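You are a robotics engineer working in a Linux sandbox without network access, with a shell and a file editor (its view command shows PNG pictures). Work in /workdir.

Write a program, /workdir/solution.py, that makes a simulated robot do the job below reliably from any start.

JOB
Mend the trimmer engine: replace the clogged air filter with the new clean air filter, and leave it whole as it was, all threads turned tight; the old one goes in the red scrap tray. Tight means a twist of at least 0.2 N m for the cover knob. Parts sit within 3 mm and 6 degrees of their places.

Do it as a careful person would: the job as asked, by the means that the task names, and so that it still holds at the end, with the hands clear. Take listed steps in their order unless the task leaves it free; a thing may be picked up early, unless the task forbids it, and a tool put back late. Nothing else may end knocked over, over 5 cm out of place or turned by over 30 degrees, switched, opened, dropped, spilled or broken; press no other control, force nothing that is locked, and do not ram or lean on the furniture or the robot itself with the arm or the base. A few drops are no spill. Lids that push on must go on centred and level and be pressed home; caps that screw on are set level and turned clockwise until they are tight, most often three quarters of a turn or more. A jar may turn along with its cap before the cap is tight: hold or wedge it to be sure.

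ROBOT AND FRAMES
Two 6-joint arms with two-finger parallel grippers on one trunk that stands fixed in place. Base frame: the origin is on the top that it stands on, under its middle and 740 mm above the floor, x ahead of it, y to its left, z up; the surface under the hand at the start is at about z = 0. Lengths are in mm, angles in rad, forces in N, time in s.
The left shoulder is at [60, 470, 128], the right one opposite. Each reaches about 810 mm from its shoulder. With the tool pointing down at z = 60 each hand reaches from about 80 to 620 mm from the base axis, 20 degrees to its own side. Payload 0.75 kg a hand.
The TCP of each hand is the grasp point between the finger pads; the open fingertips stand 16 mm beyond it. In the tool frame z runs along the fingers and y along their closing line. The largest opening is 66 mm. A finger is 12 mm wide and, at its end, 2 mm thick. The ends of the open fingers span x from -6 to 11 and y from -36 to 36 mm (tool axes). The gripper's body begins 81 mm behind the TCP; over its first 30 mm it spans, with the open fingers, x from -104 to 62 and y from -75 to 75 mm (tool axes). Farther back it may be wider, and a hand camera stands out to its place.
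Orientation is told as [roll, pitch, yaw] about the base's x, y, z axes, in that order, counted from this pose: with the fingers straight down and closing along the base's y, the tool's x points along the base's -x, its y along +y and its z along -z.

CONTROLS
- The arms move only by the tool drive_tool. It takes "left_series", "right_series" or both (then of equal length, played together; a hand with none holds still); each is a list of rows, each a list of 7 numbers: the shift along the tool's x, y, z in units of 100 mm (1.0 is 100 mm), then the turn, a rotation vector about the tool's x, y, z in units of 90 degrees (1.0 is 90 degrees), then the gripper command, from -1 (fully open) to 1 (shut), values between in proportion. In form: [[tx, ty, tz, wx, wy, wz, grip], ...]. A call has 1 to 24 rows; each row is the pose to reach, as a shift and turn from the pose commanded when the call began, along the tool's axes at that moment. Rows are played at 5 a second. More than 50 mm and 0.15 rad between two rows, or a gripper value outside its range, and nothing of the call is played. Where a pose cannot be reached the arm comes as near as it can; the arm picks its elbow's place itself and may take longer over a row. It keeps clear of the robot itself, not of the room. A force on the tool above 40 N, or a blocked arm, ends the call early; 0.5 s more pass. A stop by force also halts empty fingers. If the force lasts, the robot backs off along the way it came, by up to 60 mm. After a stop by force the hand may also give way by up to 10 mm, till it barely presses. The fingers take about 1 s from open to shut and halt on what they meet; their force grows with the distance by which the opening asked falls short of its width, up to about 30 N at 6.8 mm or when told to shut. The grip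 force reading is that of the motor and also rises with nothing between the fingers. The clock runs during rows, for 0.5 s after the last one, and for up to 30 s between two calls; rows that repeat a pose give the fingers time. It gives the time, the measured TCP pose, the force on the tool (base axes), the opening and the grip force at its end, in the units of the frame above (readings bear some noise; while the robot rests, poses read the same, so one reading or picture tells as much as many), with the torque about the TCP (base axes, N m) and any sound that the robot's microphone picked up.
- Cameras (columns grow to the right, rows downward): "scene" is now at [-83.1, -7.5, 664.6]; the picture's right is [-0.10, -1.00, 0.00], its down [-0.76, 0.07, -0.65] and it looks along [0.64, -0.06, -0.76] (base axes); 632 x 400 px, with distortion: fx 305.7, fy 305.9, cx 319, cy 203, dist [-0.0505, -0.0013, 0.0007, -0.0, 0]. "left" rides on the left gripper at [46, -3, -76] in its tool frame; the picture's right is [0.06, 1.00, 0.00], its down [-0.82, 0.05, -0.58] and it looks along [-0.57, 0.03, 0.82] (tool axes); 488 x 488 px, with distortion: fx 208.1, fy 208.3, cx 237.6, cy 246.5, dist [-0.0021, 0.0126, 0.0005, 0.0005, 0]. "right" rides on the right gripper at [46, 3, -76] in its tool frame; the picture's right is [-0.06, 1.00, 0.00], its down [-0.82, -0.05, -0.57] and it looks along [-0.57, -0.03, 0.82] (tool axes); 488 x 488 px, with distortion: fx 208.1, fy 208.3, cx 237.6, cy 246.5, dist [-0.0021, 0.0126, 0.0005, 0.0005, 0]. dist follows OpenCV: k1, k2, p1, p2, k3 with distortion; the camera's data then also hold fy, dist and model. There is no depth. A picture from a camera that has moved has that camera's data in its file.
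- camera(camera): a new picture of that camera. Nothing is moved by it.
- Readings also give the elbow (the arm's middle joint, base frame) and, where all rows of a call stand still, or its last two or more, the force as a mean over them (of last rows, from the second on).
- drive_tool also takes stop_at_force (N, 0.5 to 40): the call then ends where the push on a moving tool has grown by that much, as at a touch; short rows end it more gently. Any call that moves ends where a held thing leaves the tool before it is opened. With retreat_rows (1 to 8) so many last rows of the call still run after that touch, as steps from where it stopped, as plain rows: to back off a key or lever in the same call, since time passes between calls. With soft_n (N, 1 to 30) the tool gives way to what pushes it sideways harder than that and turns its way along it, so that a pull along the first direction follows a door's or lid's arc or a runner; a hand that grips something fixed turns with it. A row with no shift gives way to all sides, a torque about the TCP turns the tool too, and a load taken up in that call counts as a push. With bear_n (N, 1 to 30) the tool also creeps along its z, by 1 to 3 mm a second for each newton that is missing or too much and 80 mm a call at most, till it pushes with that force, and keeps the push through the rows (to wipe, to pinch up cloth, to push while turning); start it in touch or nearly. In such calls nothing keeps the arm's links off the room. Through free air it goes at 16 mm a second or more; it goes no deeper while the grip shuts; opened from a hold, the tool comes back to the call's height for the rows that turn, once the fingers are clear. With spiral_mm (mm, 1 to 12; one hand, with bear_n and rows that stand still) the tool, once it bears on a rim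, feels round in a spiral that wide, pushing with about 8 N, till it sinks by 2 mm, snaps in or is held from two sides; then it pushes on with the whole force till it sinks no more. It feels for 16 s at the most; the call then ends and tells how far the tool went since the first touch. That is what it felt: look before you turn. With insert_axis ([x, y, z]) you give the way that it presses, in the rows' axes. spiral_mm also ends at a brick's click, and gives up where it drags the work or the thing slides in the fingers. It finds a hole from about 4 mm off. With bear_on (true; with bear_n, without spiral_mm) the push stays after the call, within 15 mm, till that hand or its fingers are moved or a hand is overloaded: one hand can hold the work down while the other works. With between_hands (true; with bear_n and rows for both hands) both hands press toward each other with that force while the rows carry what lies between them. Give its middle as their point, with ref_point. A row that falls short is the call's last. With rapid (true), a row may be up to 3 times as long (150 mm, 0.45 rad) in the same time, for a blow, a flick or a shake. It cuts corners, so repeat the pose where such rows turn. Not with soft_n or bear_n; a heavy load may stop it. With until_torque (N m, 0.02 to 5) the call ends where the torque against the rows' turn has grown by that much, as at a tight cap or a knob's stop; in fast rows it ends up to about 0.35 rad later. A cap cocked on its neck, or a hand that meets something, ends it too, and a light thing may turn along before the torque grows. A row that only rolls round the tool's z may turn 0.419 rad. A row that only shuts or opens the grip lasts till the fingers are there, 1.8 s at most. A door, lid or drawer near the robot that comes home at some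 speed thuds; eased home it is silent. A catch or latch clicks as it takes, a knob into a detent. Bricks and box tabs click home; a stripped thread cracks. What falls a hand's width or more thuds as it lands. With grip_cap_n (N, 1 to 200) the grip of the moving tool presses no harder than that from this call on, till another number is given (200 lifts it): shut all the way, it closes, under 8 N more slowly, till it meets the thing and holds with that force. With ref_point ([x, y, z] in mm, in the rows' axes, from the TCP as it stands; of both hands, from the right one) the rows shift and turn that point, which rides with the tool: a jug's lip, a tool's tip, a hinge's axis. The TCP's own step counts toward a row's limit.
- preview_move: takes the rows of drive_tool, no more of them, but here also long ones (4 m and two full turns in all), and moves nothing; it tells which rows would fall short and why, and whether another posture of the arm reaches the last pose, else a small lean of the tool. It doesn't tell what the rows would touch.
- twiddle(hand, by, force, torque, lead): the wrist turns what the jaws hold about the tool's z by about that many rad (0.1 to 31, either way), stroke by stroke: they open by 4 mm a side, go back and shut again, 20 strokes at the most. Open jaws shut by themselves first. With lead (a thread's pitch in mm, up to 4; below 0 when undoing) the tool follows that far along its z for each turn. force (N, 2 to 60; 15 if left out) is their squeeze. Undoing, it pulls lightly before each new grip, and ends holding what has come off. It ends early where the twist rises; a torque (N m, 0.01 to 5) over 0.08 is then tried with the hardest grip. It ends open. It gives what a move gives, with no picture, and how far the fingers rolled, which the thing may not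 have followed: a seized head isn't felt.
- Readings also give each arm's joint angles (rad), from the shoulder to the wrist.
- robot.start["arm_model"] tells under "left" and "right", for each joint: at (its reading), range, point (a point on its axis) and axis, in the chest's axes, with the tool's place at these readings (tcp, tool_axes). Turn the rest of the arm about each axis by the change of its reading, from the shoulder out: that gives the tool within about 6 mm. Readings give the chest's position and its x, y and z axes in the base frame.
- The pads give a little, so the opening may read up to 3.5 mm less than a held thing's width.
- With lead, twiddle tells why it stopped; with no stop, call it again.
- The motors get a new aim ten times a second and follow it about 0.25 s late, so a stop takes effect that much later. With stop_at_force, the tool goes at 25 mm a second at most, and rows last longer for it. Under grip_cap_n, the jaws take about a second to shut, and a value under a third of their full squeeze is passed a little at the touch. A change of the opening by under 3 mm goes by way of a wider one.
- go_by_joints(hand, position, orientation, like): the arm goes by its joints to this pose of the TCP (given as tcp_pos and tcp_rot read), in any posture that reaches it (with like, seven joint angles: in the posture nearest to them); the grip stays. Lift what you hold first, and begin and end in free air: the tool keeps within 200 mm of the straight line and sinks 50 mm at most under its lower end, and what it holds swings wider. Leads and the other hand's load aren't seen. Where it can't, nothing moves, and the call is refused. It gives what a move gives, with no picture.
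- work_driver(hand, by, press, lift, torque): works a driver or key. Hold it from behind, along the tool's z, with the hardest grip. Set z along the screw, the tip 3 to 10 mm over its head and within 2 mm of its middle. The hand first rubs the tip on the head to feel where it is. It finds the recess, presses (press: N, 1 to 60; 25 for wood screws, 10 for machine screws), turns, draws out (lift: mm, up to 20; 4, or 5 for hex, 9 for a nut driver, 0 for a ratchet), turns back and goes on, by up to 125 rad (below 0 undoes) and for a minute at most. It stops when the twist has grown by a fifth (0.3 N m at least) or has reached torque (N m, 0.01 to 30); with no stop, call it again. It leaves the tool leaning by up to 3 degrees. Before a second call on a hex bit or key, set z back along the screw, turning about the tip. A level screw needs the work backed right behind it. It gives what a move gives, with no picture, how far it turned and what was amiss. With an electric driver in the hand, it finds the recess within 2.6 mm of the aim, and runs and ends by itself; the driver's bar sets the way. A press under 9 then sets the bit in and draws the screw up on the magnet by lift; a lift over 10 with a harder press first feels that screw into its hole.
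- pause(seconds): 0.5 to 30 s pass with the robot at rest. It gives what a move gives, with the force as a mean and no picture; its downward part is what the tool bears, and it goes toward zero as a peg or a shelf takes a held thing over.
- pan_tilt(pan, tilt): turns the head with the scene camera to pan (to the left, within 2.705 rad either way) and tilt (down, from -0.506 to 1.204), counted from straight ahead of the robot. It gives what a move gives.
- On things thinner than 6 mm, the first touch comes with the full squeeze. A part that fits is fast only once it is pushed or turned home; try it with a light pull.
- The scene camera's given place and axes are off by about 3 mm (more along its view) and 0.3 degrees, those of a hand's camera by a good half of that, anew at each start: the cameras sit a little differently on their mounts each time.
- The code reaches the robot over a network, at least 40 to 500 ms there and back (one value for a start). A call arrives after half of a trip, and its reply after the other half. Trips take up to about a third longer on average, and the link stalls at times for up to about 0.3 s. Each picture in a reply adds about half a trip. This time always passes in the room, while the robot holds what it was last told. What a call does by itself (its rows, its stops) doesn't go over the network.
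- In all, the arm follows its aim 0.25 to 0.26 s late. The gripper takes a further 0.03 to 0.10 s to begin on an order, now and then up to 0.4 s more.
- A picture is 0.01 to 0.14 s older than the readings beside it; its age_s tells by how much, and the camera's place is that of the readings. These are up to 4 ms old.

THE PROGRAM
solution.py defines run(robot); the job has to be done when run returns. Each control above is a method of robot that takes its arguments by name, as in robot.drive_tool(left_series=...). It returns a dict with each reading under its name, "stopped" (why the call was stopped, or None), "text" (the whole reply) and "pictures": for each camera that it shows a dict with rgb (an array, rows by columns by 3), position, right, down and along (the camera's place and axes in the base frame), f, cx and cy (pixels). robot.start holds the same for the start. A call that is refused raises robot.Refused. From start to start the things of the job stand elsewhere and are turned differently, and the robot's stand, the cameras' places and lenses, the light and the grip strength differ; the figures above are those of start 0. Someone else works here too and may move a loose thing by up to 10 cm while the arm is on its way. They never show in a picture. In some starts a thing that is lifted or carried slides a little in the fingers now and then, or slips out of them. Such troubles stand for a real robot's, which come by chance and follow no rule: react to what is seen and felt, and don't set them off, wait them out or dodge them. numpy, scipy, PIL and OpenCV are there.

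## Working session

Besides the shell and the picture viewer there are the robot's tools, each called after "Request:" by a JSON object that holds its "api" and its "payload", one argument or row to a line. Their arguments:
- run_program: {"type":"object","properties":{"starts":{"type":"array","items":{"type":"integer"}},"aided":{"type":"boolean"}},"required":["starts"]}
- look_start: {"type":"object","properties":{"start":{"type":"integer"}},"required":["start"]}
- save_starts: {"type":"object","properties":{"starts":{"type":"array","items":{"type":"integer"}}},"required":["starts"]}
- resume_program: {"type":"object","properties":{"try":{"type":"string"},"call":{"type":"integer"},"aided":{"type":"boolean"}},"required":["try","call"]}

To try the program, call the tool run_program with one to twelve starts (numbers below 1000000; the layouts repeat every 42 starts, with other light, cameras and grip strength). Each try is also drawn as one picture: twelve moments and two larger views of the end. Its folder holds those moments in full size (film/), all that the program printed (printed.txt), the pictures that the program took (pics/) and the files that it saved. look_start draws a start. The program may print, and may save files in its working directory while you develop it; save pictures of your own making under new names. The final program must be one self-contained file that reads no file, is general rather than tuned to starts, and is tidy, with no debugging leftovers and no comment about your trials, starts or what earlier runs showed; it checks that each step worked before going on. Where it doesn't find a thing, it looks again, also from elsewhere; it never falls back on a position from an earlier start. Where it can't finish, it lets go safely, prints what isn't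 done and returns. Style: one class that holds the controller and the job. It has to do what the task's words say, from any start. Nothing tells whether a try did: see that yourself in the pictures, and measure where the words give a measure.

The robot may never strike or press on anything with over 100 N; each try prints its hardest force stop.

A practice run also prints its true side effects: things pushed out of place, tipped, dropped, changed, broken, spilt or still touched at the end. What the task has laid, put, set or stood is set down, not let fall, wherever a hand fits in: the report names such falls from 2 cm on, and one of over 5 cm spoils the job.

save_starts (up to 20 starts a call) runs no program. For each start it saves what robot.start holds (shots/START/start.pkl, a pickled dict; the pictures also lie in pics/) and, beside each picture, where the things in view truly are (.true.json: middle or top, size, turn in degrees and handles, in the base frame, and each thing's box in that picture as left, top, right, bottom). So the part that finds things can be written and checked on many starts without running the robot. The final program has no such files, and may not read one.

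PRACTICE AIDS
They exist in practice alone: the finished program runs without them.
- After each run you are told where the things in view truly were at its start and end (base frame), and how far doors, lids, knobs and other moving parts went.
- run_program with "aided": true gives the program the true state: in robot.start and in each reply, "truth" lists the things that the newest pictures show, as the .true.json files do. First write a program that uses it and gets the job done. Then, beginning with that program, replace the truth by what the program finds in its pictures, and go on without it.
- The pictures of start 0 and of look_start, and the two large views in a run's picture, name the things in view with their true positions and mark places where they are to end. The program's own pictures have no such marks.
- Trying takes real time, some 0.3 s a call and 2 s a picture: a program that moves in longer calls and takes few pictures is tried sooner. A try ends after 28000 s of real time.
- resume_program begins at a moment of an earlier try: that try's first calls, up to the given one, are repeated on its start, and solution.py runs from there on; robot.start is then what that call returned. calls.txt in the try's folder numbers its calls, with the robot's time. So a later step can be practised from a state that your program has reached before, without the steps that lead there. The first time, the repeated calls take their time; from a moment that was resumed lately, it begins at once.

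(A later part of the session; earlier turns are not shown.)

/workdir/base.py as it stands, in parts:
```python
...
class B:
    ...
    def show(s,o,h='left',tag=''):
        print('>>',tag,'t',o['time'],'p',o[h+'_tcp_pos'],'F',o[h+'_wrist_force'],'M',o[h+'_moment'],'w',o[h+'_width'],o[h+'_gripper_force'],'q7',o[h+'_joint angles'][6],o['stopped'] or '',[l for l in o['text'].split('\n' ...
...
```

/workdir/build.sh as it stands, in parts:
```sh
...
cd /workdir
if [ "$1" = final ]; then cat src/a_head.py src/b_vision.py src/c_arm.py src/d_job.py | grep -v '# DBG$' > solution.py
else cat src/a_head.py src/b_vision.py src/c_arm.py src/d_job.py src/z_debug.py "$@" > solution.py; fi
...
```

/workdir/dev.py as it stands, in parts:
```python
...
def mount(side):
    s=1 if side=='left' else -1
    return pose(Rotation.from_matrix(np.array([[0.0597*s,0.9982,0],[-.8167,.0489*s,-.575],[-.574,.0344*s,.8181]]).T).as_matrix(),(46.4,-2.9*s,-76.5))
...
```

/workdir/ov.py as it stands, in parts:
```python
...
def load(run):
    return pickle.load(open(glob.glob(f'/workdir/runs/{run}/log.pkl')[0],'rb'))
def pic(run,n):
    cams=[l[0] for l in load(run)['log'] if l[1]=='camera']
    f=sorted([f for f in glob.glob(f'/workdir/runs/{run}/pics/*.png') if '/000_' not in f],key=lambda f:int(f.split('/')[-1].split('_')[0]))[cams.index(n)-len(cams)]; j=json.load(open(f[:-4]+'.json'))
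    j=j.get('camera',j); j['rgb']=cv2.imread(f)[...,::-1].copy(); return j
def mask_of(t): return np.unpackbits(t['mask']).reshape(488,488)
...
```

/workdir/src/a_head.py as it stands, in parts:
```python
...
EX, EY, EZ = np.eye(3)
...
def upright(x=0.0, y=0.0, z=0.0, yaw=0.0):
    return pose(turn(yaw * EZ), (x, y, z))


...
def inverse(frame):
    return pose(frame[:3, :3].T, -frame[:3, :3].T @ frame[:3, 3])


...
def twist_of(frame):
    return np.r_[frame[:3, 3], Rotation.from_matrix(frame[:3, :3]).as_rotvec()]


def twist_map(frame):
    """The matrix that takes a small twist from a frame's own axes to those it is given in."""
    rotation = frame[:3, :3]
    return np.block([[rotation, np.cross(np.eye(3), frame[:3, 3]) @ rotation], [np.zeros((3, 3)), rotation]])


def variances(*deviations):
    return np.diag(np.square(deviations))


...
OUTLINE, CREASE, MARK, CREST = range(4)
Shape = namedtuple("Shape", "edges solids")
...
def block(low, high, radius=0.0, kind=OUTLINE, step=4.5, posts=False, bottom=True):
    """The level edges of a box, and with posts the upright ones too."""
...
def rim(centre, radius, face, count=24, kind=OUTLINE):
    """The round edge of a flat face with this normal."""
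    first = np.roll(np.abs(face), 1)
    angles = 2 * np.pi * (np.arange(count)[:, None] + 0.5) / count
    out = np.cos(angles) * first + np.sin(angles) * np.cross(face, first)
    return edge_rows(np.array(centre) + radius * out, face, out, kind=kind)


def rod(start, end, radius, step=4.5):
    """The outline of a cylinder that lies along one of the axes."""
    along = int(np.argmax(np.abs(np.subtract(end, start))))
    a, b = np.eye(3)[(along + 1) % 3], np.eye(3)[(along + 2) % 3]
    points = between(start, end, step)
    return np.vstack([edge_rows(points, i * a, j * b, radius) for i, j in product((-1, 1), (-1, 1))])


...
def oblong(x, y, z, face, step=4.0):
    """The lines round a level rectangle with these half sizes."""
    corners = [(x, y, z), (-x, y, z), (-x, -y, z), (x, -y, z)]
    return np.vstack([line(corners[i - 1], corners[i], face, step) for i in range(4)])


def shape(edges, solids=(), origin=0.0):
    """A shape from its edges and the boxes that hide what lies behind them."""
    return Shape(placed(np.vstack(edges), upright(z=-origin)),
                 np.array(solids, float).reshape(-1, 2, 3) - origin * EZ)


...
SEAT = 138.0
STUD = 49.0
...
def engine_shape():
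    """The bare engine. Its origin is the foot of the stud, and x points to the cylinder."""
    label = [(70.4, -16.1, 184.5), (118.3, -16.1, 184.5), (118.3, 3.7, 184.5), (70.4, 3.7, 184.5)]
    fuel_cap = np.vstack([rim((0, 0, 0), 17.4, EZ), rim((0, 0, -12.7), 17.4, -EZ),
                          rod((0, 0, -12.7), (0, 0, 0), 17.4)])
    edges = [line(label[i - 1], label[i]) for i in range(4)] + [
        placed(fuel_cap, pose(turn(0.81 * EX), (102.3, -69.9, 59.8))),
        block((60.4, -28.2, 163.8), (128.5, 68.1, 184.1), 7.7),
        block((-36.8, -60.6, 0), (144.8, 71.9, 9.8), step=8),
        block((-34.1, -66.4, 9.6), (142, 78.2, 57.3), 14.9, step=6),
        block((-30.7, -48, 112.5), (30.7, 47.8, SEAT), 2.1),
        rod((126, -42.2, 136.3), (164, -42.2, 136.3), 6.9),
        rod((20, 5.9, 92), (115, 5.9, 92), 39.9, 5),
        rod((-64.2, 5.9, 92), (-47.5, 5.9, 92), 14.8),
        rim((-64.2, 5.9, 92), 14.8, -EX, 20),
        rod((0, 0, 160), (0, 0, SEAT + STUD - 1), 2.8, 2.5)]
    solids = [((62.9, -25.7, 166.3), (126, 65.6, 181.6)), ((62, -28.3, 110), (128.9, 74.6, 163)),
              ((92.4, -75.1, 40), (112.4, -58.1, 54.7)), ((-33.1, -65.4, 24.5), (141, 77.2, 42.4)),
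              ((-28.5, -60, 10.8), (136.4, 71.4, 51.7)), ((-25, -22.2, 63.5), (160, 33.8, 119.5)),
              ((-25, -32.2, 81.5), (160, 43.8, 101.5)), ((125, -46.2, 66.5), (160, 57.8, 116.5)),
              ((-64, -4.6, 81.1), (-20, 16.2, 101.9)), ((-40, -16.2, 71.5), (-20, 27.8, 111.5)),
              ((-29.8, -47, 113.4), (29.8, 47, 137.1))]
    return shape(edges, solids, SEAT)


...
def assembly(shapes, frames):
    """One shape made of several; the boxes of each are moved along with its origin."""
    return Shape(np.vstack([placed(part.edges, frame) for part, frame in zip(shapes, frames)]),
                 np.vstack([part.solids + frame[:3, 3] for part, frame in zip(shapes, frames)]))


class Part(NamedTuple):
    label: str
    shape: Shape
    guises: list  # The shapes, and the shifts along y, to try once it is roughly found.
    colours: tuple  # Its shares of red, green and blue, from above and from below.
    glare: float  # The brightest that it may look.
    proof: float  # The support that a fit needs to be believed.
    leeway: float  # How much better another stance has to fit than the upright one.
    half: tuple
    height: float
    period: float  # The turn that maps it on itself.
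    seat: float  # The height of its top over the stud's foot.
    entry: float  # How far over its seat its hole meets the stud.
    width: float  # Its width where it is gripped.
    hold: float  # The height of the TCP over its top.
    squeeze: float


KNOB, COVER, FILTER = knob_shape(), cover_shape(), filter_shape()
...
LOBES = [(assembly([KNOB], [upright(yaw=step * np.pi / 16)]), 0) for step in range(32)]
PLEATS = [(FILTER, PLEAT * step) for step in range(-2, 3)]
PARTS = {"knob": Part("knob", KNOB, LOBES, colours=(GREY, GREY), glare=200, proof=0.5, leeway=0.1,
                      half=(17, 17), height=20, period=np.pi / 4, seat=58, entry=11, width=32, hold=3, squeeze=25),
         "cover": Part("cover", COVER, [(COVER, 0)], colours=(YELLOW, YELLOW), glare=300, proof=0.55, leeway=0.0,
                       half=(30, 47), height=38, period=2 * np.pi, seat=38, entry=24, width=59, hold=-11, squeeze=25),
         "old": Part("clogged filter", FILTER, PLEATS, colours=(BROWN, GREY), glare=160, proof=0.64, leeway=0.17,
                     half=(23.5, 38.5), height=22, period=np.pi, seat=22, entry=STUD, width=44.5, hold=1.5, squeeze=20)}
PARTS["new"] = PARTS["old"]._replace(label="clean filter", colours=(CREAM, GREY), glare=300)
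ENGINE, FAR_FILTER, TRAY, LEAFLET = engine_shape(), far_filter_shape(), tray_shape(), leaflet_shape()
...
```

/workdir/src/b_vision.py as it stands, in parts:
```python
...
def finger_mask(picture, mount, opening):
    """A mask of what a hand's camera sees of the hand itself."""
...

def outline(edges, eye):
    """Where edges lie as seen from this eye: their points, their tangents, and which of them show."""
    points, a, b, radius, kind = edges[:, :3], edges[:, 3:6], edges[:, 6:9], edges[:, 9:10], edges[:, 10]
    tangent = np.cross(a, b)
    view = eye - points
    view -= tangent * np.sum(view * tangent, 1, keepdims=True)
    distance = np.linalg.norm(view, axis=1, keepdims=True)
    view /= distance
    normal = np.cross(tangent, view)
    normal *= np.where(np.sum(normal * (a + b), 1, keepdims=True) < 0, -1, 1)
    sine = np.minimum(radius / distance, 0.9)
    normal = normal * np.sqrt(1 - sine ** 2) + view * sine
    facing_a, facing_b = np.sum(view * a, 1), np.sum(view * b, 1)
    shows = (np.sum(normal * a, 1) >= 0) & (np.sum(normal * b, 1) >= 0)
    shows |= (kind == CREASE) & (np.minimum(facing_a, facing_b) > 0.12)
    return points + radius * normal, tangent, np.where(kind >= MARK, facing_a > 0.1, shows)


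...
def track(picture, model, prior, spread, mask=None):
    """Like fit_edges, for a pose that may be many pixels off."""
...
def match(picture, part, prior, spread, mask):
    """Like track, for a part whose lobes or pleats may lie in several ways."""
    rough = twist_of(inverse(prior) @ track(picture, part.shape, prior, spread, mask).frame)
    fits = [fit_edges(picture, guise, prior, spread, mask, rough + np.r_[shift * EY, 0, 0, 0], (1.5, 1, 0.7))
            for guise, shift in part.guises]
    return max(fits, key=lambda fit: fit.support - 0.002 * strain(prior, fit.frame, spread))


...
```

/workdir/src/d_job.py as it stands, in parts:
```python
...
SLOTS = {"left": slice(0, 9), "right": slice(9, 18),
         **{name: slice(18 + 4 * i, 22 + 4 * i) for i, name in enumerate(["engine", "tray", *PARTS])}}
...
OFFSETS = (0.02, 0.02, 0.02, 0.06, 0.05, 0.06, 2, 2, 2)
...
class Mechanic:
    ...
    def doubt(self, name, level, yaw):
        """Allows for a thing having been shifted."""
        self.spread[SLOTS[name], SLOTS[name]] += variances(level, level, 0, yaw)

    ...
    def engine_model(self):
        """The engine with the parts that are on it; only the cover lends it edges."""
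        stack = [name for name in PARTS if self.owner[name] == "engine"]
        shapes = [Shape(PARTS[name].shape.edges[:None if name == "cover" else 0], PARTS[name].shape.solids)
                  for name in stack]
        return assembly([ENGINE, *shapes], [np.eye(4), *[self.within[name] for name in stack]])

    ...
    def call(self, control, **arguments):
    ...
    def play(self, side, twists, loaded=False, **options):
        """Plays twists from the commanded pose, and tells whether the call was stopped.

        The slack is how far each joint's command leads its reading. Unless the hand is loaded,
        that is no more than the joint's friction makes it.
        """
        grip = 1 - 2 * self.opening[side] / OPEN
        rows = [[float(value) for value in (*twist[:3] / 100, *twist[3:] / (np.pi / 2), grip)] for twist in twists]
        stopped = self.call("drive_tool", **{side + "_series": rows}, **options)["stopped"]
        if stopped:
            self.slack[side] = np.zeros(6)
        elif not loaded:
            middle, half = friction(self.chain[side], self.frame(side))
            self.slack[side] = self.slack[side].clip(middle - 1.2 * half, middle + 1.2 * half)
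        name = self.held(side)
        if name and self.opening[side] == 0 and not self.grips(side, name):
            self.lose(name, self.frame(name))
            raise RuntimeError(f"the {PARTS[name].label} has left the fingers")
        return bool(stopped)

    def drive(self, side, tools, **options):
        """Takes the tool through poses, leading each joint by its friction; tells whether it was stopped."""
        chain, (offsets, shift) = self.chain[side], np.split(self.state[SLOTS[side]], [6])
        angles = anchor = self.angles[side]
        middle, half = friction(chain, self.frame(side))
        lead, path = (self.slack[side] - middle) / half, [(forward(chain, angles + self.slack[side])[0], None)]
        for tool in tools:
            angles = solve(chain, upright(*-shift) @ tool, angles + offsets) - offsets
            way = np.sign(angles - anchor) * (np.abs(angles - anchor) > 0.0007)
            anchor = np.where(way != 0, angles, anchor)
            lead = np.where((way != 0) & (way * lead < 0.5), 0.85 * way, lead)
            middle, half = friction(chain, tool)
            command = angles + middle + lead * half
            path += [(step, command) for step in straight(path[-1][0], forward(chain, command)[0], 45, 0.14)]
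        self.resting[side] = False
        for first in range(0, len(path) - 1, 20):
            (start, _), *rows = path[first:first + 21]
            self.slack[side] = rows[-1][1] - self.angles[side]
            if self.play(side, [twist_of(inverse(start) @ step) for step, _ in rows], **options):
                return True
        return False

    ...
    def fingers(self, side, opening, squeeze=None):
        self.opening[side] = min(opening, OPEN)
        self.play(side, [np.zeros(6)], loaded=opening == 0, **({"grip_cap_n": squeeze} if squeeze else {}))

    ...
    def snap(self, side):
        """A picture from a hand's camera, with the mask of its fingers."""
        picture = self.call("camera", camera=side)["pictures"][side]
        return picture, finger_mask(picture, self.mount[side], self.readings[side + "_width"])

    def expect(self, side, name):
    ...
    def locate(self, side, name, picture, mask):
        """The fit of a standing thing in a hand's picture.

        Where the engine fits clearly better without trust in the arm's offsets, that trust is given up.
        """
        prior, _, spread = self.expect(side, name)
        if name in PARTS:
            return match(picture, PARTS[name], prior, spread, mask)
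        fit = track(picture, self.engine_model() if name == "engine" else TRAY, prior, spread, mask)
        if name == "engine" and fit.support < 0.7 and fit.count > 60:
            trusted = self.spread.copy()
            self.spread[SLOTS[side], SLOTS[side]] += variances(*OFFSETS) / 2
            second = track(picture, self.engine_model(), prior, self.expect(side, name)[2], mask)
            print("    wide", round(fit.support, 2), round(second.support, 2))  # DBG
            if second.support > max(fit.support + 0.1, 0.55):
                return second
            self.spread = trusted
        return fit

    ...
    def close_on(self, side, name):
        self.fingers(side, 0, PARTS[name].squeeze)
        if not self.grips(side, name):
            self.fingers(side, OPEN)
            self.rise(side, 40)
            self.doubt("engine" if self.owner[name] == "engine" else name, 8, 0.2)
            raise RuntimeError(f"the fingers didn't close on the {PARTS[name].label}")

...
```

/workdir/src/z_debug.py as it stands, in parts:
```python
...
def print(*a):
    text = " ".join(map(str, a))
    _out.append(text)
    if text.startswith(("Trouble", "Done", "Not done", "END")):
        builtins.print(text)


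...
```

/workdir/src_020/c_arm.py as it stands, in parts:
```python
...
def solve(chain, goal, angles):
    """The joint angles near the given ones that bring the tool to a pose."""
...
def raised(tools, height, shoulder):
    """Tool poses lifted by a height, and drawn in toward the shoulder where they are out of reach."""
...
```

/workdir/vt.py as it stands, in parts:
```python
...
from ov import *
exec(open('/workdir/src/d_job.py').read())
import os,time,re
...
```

View /workdir/runs/024_start103/film.png

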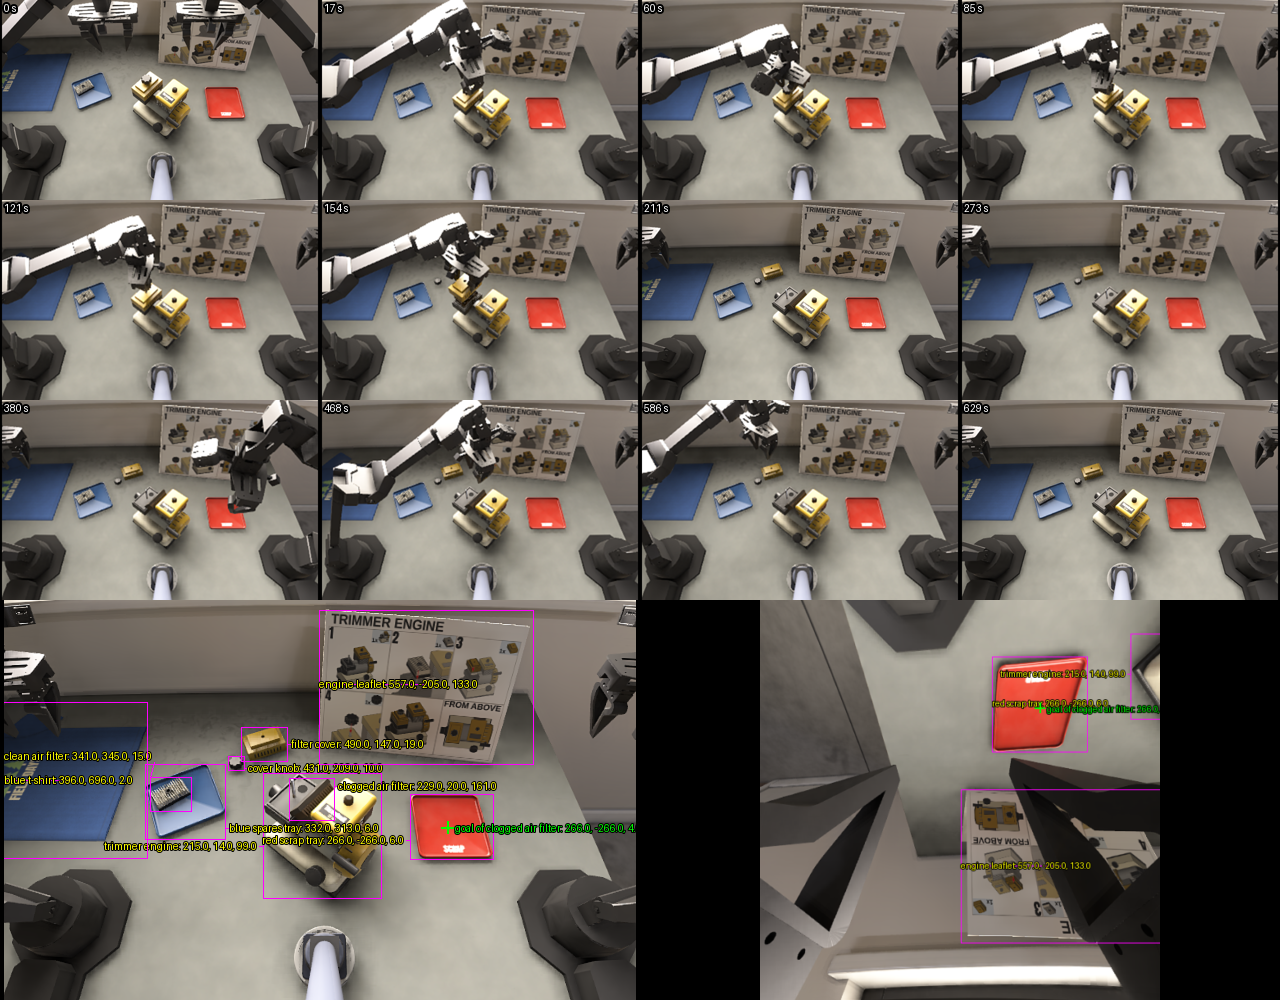

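```bash
cd /workdir; cp -r src src_024; python3 - <<'E'
p='src/a_head.py'; s=open(p).read()
s=s.replace('''        block((-30.7, -48, 112.5), (30.7, 47.8, SEAT), 2.1),
''','''        block((-31, -48.1, 112), (31, 47.9, SEAT), 3),
        oblong(23.9, 39.3, SEAT + 4.4, EZ, 5),
''')
s=s.replace('''        rod((0, 0, 160), (0, 0, SEAT + STUD - 1), 2.8, 2.5)]''','''        rod((0, 0, SEAT + 2), (0, 0, SEAT + STUD), 2.9, 2.5),
        rim((0, 0, SEAT + STUD + 0.9), 3.1, EZ, 10, CREASE)]''')
s=s.replace('''              ((-29.8, -47, 113.4), (29.8, 47, 137.1))]''','''              ((-29.8, -47, 113.4), (29.8, 47, 137.1)), ((-2, -2, SEAT), (2, 2, SEAT + STUD))]''')
s=s.replace('''    shape: Shape
''','''    shape: Shape
    landmarks: np.ndarray  # The edges that it lends to the engine when it is on it.
''')
s=s.replace('Part("knob", KNOB, LOBES,','Part("knob", KNOB, KNOB.edges[:0], LOBES,').replace('Part("cover", COVER, [','Part("cover", COVER, COVER.edges, [').replace('Part("clogged filter", FILTER, PLEATS,','Part("clogged filter", FILTER, rim((0, 0, 0), 6.8, EZ, kind=MARK), PLEATS,')
s=s.replace("width=44.5, hold=1.5","width=44.5, hold=3")
open(p,'w').write(s)

p='src/d_job.py'; s=open(p).read()
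s=s.replace('''        """The engine with the parts that are on it; only the cover lends it edges."""
        stack = [name for name in PARTS if self.owner[name] == "engine"]
        shapes = [Shape(PARTS[name].shape.edges[:None if name == "cover" else 0], PARTS[name].shape.solids)
                  for name in stack]
''','''        """The engine with the parts that are on it."""
        stack = [name for name in PARTS if self.owner[name] == "engine"]
        shapes = [Shape(PARTS[name].landmarks, PARTS[name].shape.solids) for name in stack]
''')
s=s.replace('''        stopped = self.call("drive_tool", **{side + "_series": rows}, **options)["stopped"]
''','''        reply = self.call("drive_tool", **{side + "_series": rows}, **options)
        stopped = reply["stopped"] or "out of reach" in reply["text"]
''')
s=s.replace('''            angles = solve(chain, upright(*-shift) @ tool, angles + offsets) - offsets
''','''            angles = solve(chain, raised(upright(*-shift) @ tool, 0, self.shoulder[side]), angles + offsets) - offsets
''')
s=s.replace('''            if self.play(side, [twist_of(inverse(start) @ step) for step, _ in rows], **options):
                return True
''','''            stopped = self.play(side, [twist_of(inverse(start) @ step) for step, _ in rows], **options)
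            if stopped or np.abs(self.angles[side] - rows[-1][1]).max() > 0.25:
                return True
''')
s=s.replace('''            self.spread[SLOTS[side], SLOTS[side]] += variances(*OFFSETS) / 2
''','''            self.spread[SLOTS[side], SLOTS[side]] += variances(0, 0, 0, 0.04, 0.04, 0.04, 0, 0, 0)
''')
s=s.replace('''        """A picture from a hand's camera, with the mask of its fingers."""
        picture = self.call("camera", camera=side)["pictures"][side]
        return picture, finger_mask(picture, self.mount[side], self.readings[side + "_width"])
''','''        """A picture from a hand's camera, with a mask of its fingers and of what glare has burnt out."""
        picture = self.call("camera", camera=side)["pictures"][side]
        return picture, finger_mask(picture, self.mount[side], self.readings[side + "_width"]) | burnt(picture)
''')
s=s.replace('''            self.doubt("engine" if self.owner[name] == "engine" else name, 8, 0.2)
''','''            if self.owner[name] == "table":
                self.doubt(name, 8, 0.2)
''')
open(p,'w').write(s)

p='src/b_vision.py'; s=open(p).read()
s=s.replace('''def outline(edges, eye):''','''def burnt(picture):
    """A mask of the patches that are plain white, in which no edge can show."""
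    return cv2.erode(np.uint8(picture["rgb"].min(2) > 240), np.ones((7, 7), np.uint8))


def outline(edges, eye):''')
open(p,'w').write(s)
E
cat > t10.py <<'E'
from ov import *
for run,ns in (('024_start17',(153,161,164,167)),('024_start87',(97,99,101,103,118,120,122,131,133,143,145,147,151)),('024_start9',(93,95,97,100,102,104)),('020_start9',range(80,130))):
    L=load(run)
    for t in L['traces']:
        if t['n'] not in ns or t['owner']=='note': continue
        c=pic(run,t['n']); mask=mask_of(t)|burnt(c)
        if t['name']=='engine':
            so=t['model'][1][11:]; m=ENGINE if not len(so) else assembly([ENGINE,Shape(PARTS['old'].landmarks,FILTER.solids)],[np.eye(4),upright(z=22)])
            if len(so)>1: continue
            sh=twist_map(inverse(t['prior'])@inverse(L['mount'][t['side']])@upright(z=-170))
            f=track(c,m,t['fit'][0],t['spread']+sh@variances(3,3,3,.03,.03,.03)@sh.T,mask)
        elif t['name'] in PARTS: f=match(c,PARTS[t['name']],t['prior'],t['spread'],mask)
        else: continue
        tw=twist_of(inverse(t['fit'][0])@f.frame)
        print(run,t['n'],t['name'],'%.2f/%d -> %.2f/%d'%(t['fit'][1],t['fit'][2],f.support,f.count),tw[:3].round(1),np.degrees(tw[3:]).round(1))
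E
python3 t10.py
```

```text
024_start17 153 new 0.46/179 -> 0.68/122 [ 0. -0. -0.] [ 0.1  0.2 -0. ]
024_start17 153 new 0.47/182 -> 0.68/118 [-0.1  0.1  0.5] [ 5.2 -0.3 -0.1]
024_start17 153 engine 0.47/84 -> 0.83/49 [ 0.1 -0.1 -0.6] [ 0.3 -0.5  0.1]
024_start17 161 new 0.55/183 -> 0.68/145 [ 0. -0. -0.] [ 0.  0. -0.]
024_start17 161 new 0.55/183 -> 0.69/145 [ 0.  -0.  -0.1] [-0.2 -0.1 -0. ]
024_start17 161 engine 0.74/108 -> 0.72/109 [ 0.5 -1.7 -0.2] [0.7 0.2 1.2]
024_start17 164 new 0.51/180 -> 0.68/134 [-0.  0.  0.] [-0.1 -0.1  0. ]
024_start17 164 new 0.51/179 -> 0.68/134 [-0.  0.  0.] [ 0.2 -0.1  0. ]
024_start17 164 engine 0.61/87 -> 0.67/76 [ 0.1 -0.3 -0.1] [ 0.3 -0.   0.2]
024_start17 167 new 0.51/180 -> 0.68/135 [-0.  0. -0.] [-0. -0. -0.]
024_start17 167 new 0.51/181 -> 0.67/137 [ 0.1 -0.1 -1. ] [-4.9  1.9 -0.3]
024_start17 167 engine 0.62/84 -> 0.69/72 [ 0.2 -0.2 -0.1] [0.3 0.  0.2]
024_start87 97 engine 0.70/178 -> 0.72/219 [ 0.4 -0.3  0.5] [0.1 0.3 0.2]
024_start87 99 engine 0.76/135 -> 0.71/184 [-0.   0.1 -0.4] [ 0.  -0.1 -0. ]
024_start87 101 engine 0.78/127 -> 0.76/168 [ 0.5 -0.4  1.8] [-0.4 -0.4 -0.1]
024_start87 103 engine 0.80/127 -> 0.81/169 [ 0.7 -0.7  2.7] [-0.4 -0.5 -0.1]
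024_start87 118 engine 0.67/118 -> 0.71/171 [ 0.1  1.7 -0.7] [-0.8  0.2 -0.4]
024_start87 120 engine 0.72/126 -> 0.78/175 [ 0.3 -0.3  2.1] [-1.3 -0.7 -0. ]
024_start87 122 engine 0.79/102 -> 0.84/146 [ 0.6 -0.6  2.4] [-1.  -0.8  0. ]
024_start87 131 engine 0.72/161 -> 0.71/220 [ 0.7 -0.4  0.9] [0.  0.5 0.2]
024_start87 133 engine 0.81/125 -> 0.82/189 [0.1 0.  0.7] [-1.  -0.1  0.3]
024_start87 143 engine 0.67/181 -> 0.80/228 [0.5 0.1 0.4] [-0.5  0.2  0.1]
024_start87 145 engine 0.77/128 -> 0.80/184 [0.3 0.2 0.2] [-0.3  0.3  0.1]
024_start87 147 engine 0.77/133 -> 0.81/174 [ 0.4 -0.1  0.6] [-0.3  0.3  0.1]
024_start87 151 old 0.90/156 -> 0.90/156 [0. 0. 0.] [0. 0. 0.]
024_start87 151 engine 0.65/114 -> 0.84/115 [-0.3  0.1 -0.4] [ 0.  -0.5 -0.1]
024_start9 93 engine 0.64/202 -> 0.68/242 [0.4 0.2 0. ] [-0.2  0.4 -0. ]
024_start9 95 engine 0.71/133 -> 0.71/178 [0.6 0.2 0.1] [-0.3  0.5  0.2]
024_start9 97 engine 0.71/141 -> 0.70/194 [ 0.3  0.2 -0. ] [-0.2  0.2  0. ]
024_start9 100 engine 0.75/123 -> 0.77/169 [ 0.5 -0.   0.4] [-0.2  0.5  0.2]
024_start9 102 engine 0.70/121 -> 0.74/167 [0.6 0.  0.3] [-0.2  0.5  0.2]
024_start9 104 engine 0.73/121 -> 0.76/166 [0.5 0.  0.4] [-0.3  0.5  0.2]
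020_start9 85 cover 0.85/134 -> 0.85/134 [0. 0. 0.] [0. 0. 0.]
020_start9 85 engine 0.93/54 -> 0.98/54 [-0.2  0.3 -0.1] [0.  0.1 0. ]
020_start9 88 cover 0.90/132 -> 0.90/132 [0. 0. 0.] [0. 0. 0.]
020_start9 88 engine 0.00/0 -> 0.00/0 [0. 0. 0.] [0. 0. 0.]
020_start9 93 engine 0.00/0 -> 0.00/0 [0. 0. 0.] [0. 0. 0.]
020_start9 93 cover 0.91/142 -> 0.91/142 [0. 0. 0.] [0. 0. 0.]
020_start9 97 engine 0.56/214 -> 0.60/258 [ 0.2 -0.2 -0.2] [-0.2  0.4  0.2]
020_start9 99 engine 0.43/140 -> 0.62/197 [ 1.1  2.1 -0.6] [ 0.   0.6 -0.8]
020_start9 108 engine 0.63/161 -> 0.64/220 [ 0.1 -0.3 -0.2] [-0.   0.3  0.2]
020_start9 110 engine 0.53/125 -> 0.66/176 [-0.   1.4  0.7] [-0.8  0.2 -0.8]
020_start9 112 engine 0.65/128 -> 0.64/179 [-0.2  0.9 -0.4] [-0.7  0.3 -0.4]
020_start9 115 engine 0.39/99 -> 0.71/153 [0.3 2.5 1. ] [-0.8 -0.  -1.1]
020_start9 124 engine 0.61/170 -> 0.67/211 [ 0.  -0.3 -0.2] [ 0.1 -0.1 -0. ]
020_start9 126 engine 0.53/122 -> 0.66/172 [ 0.   1.5 -0.4] [-0.8  0.3 -0.7]
020_start9 128 engine 0.64/123 -> 0.66/172 [-0.   0.9 -0.8] [-0.7  0.2 -0.3]
```

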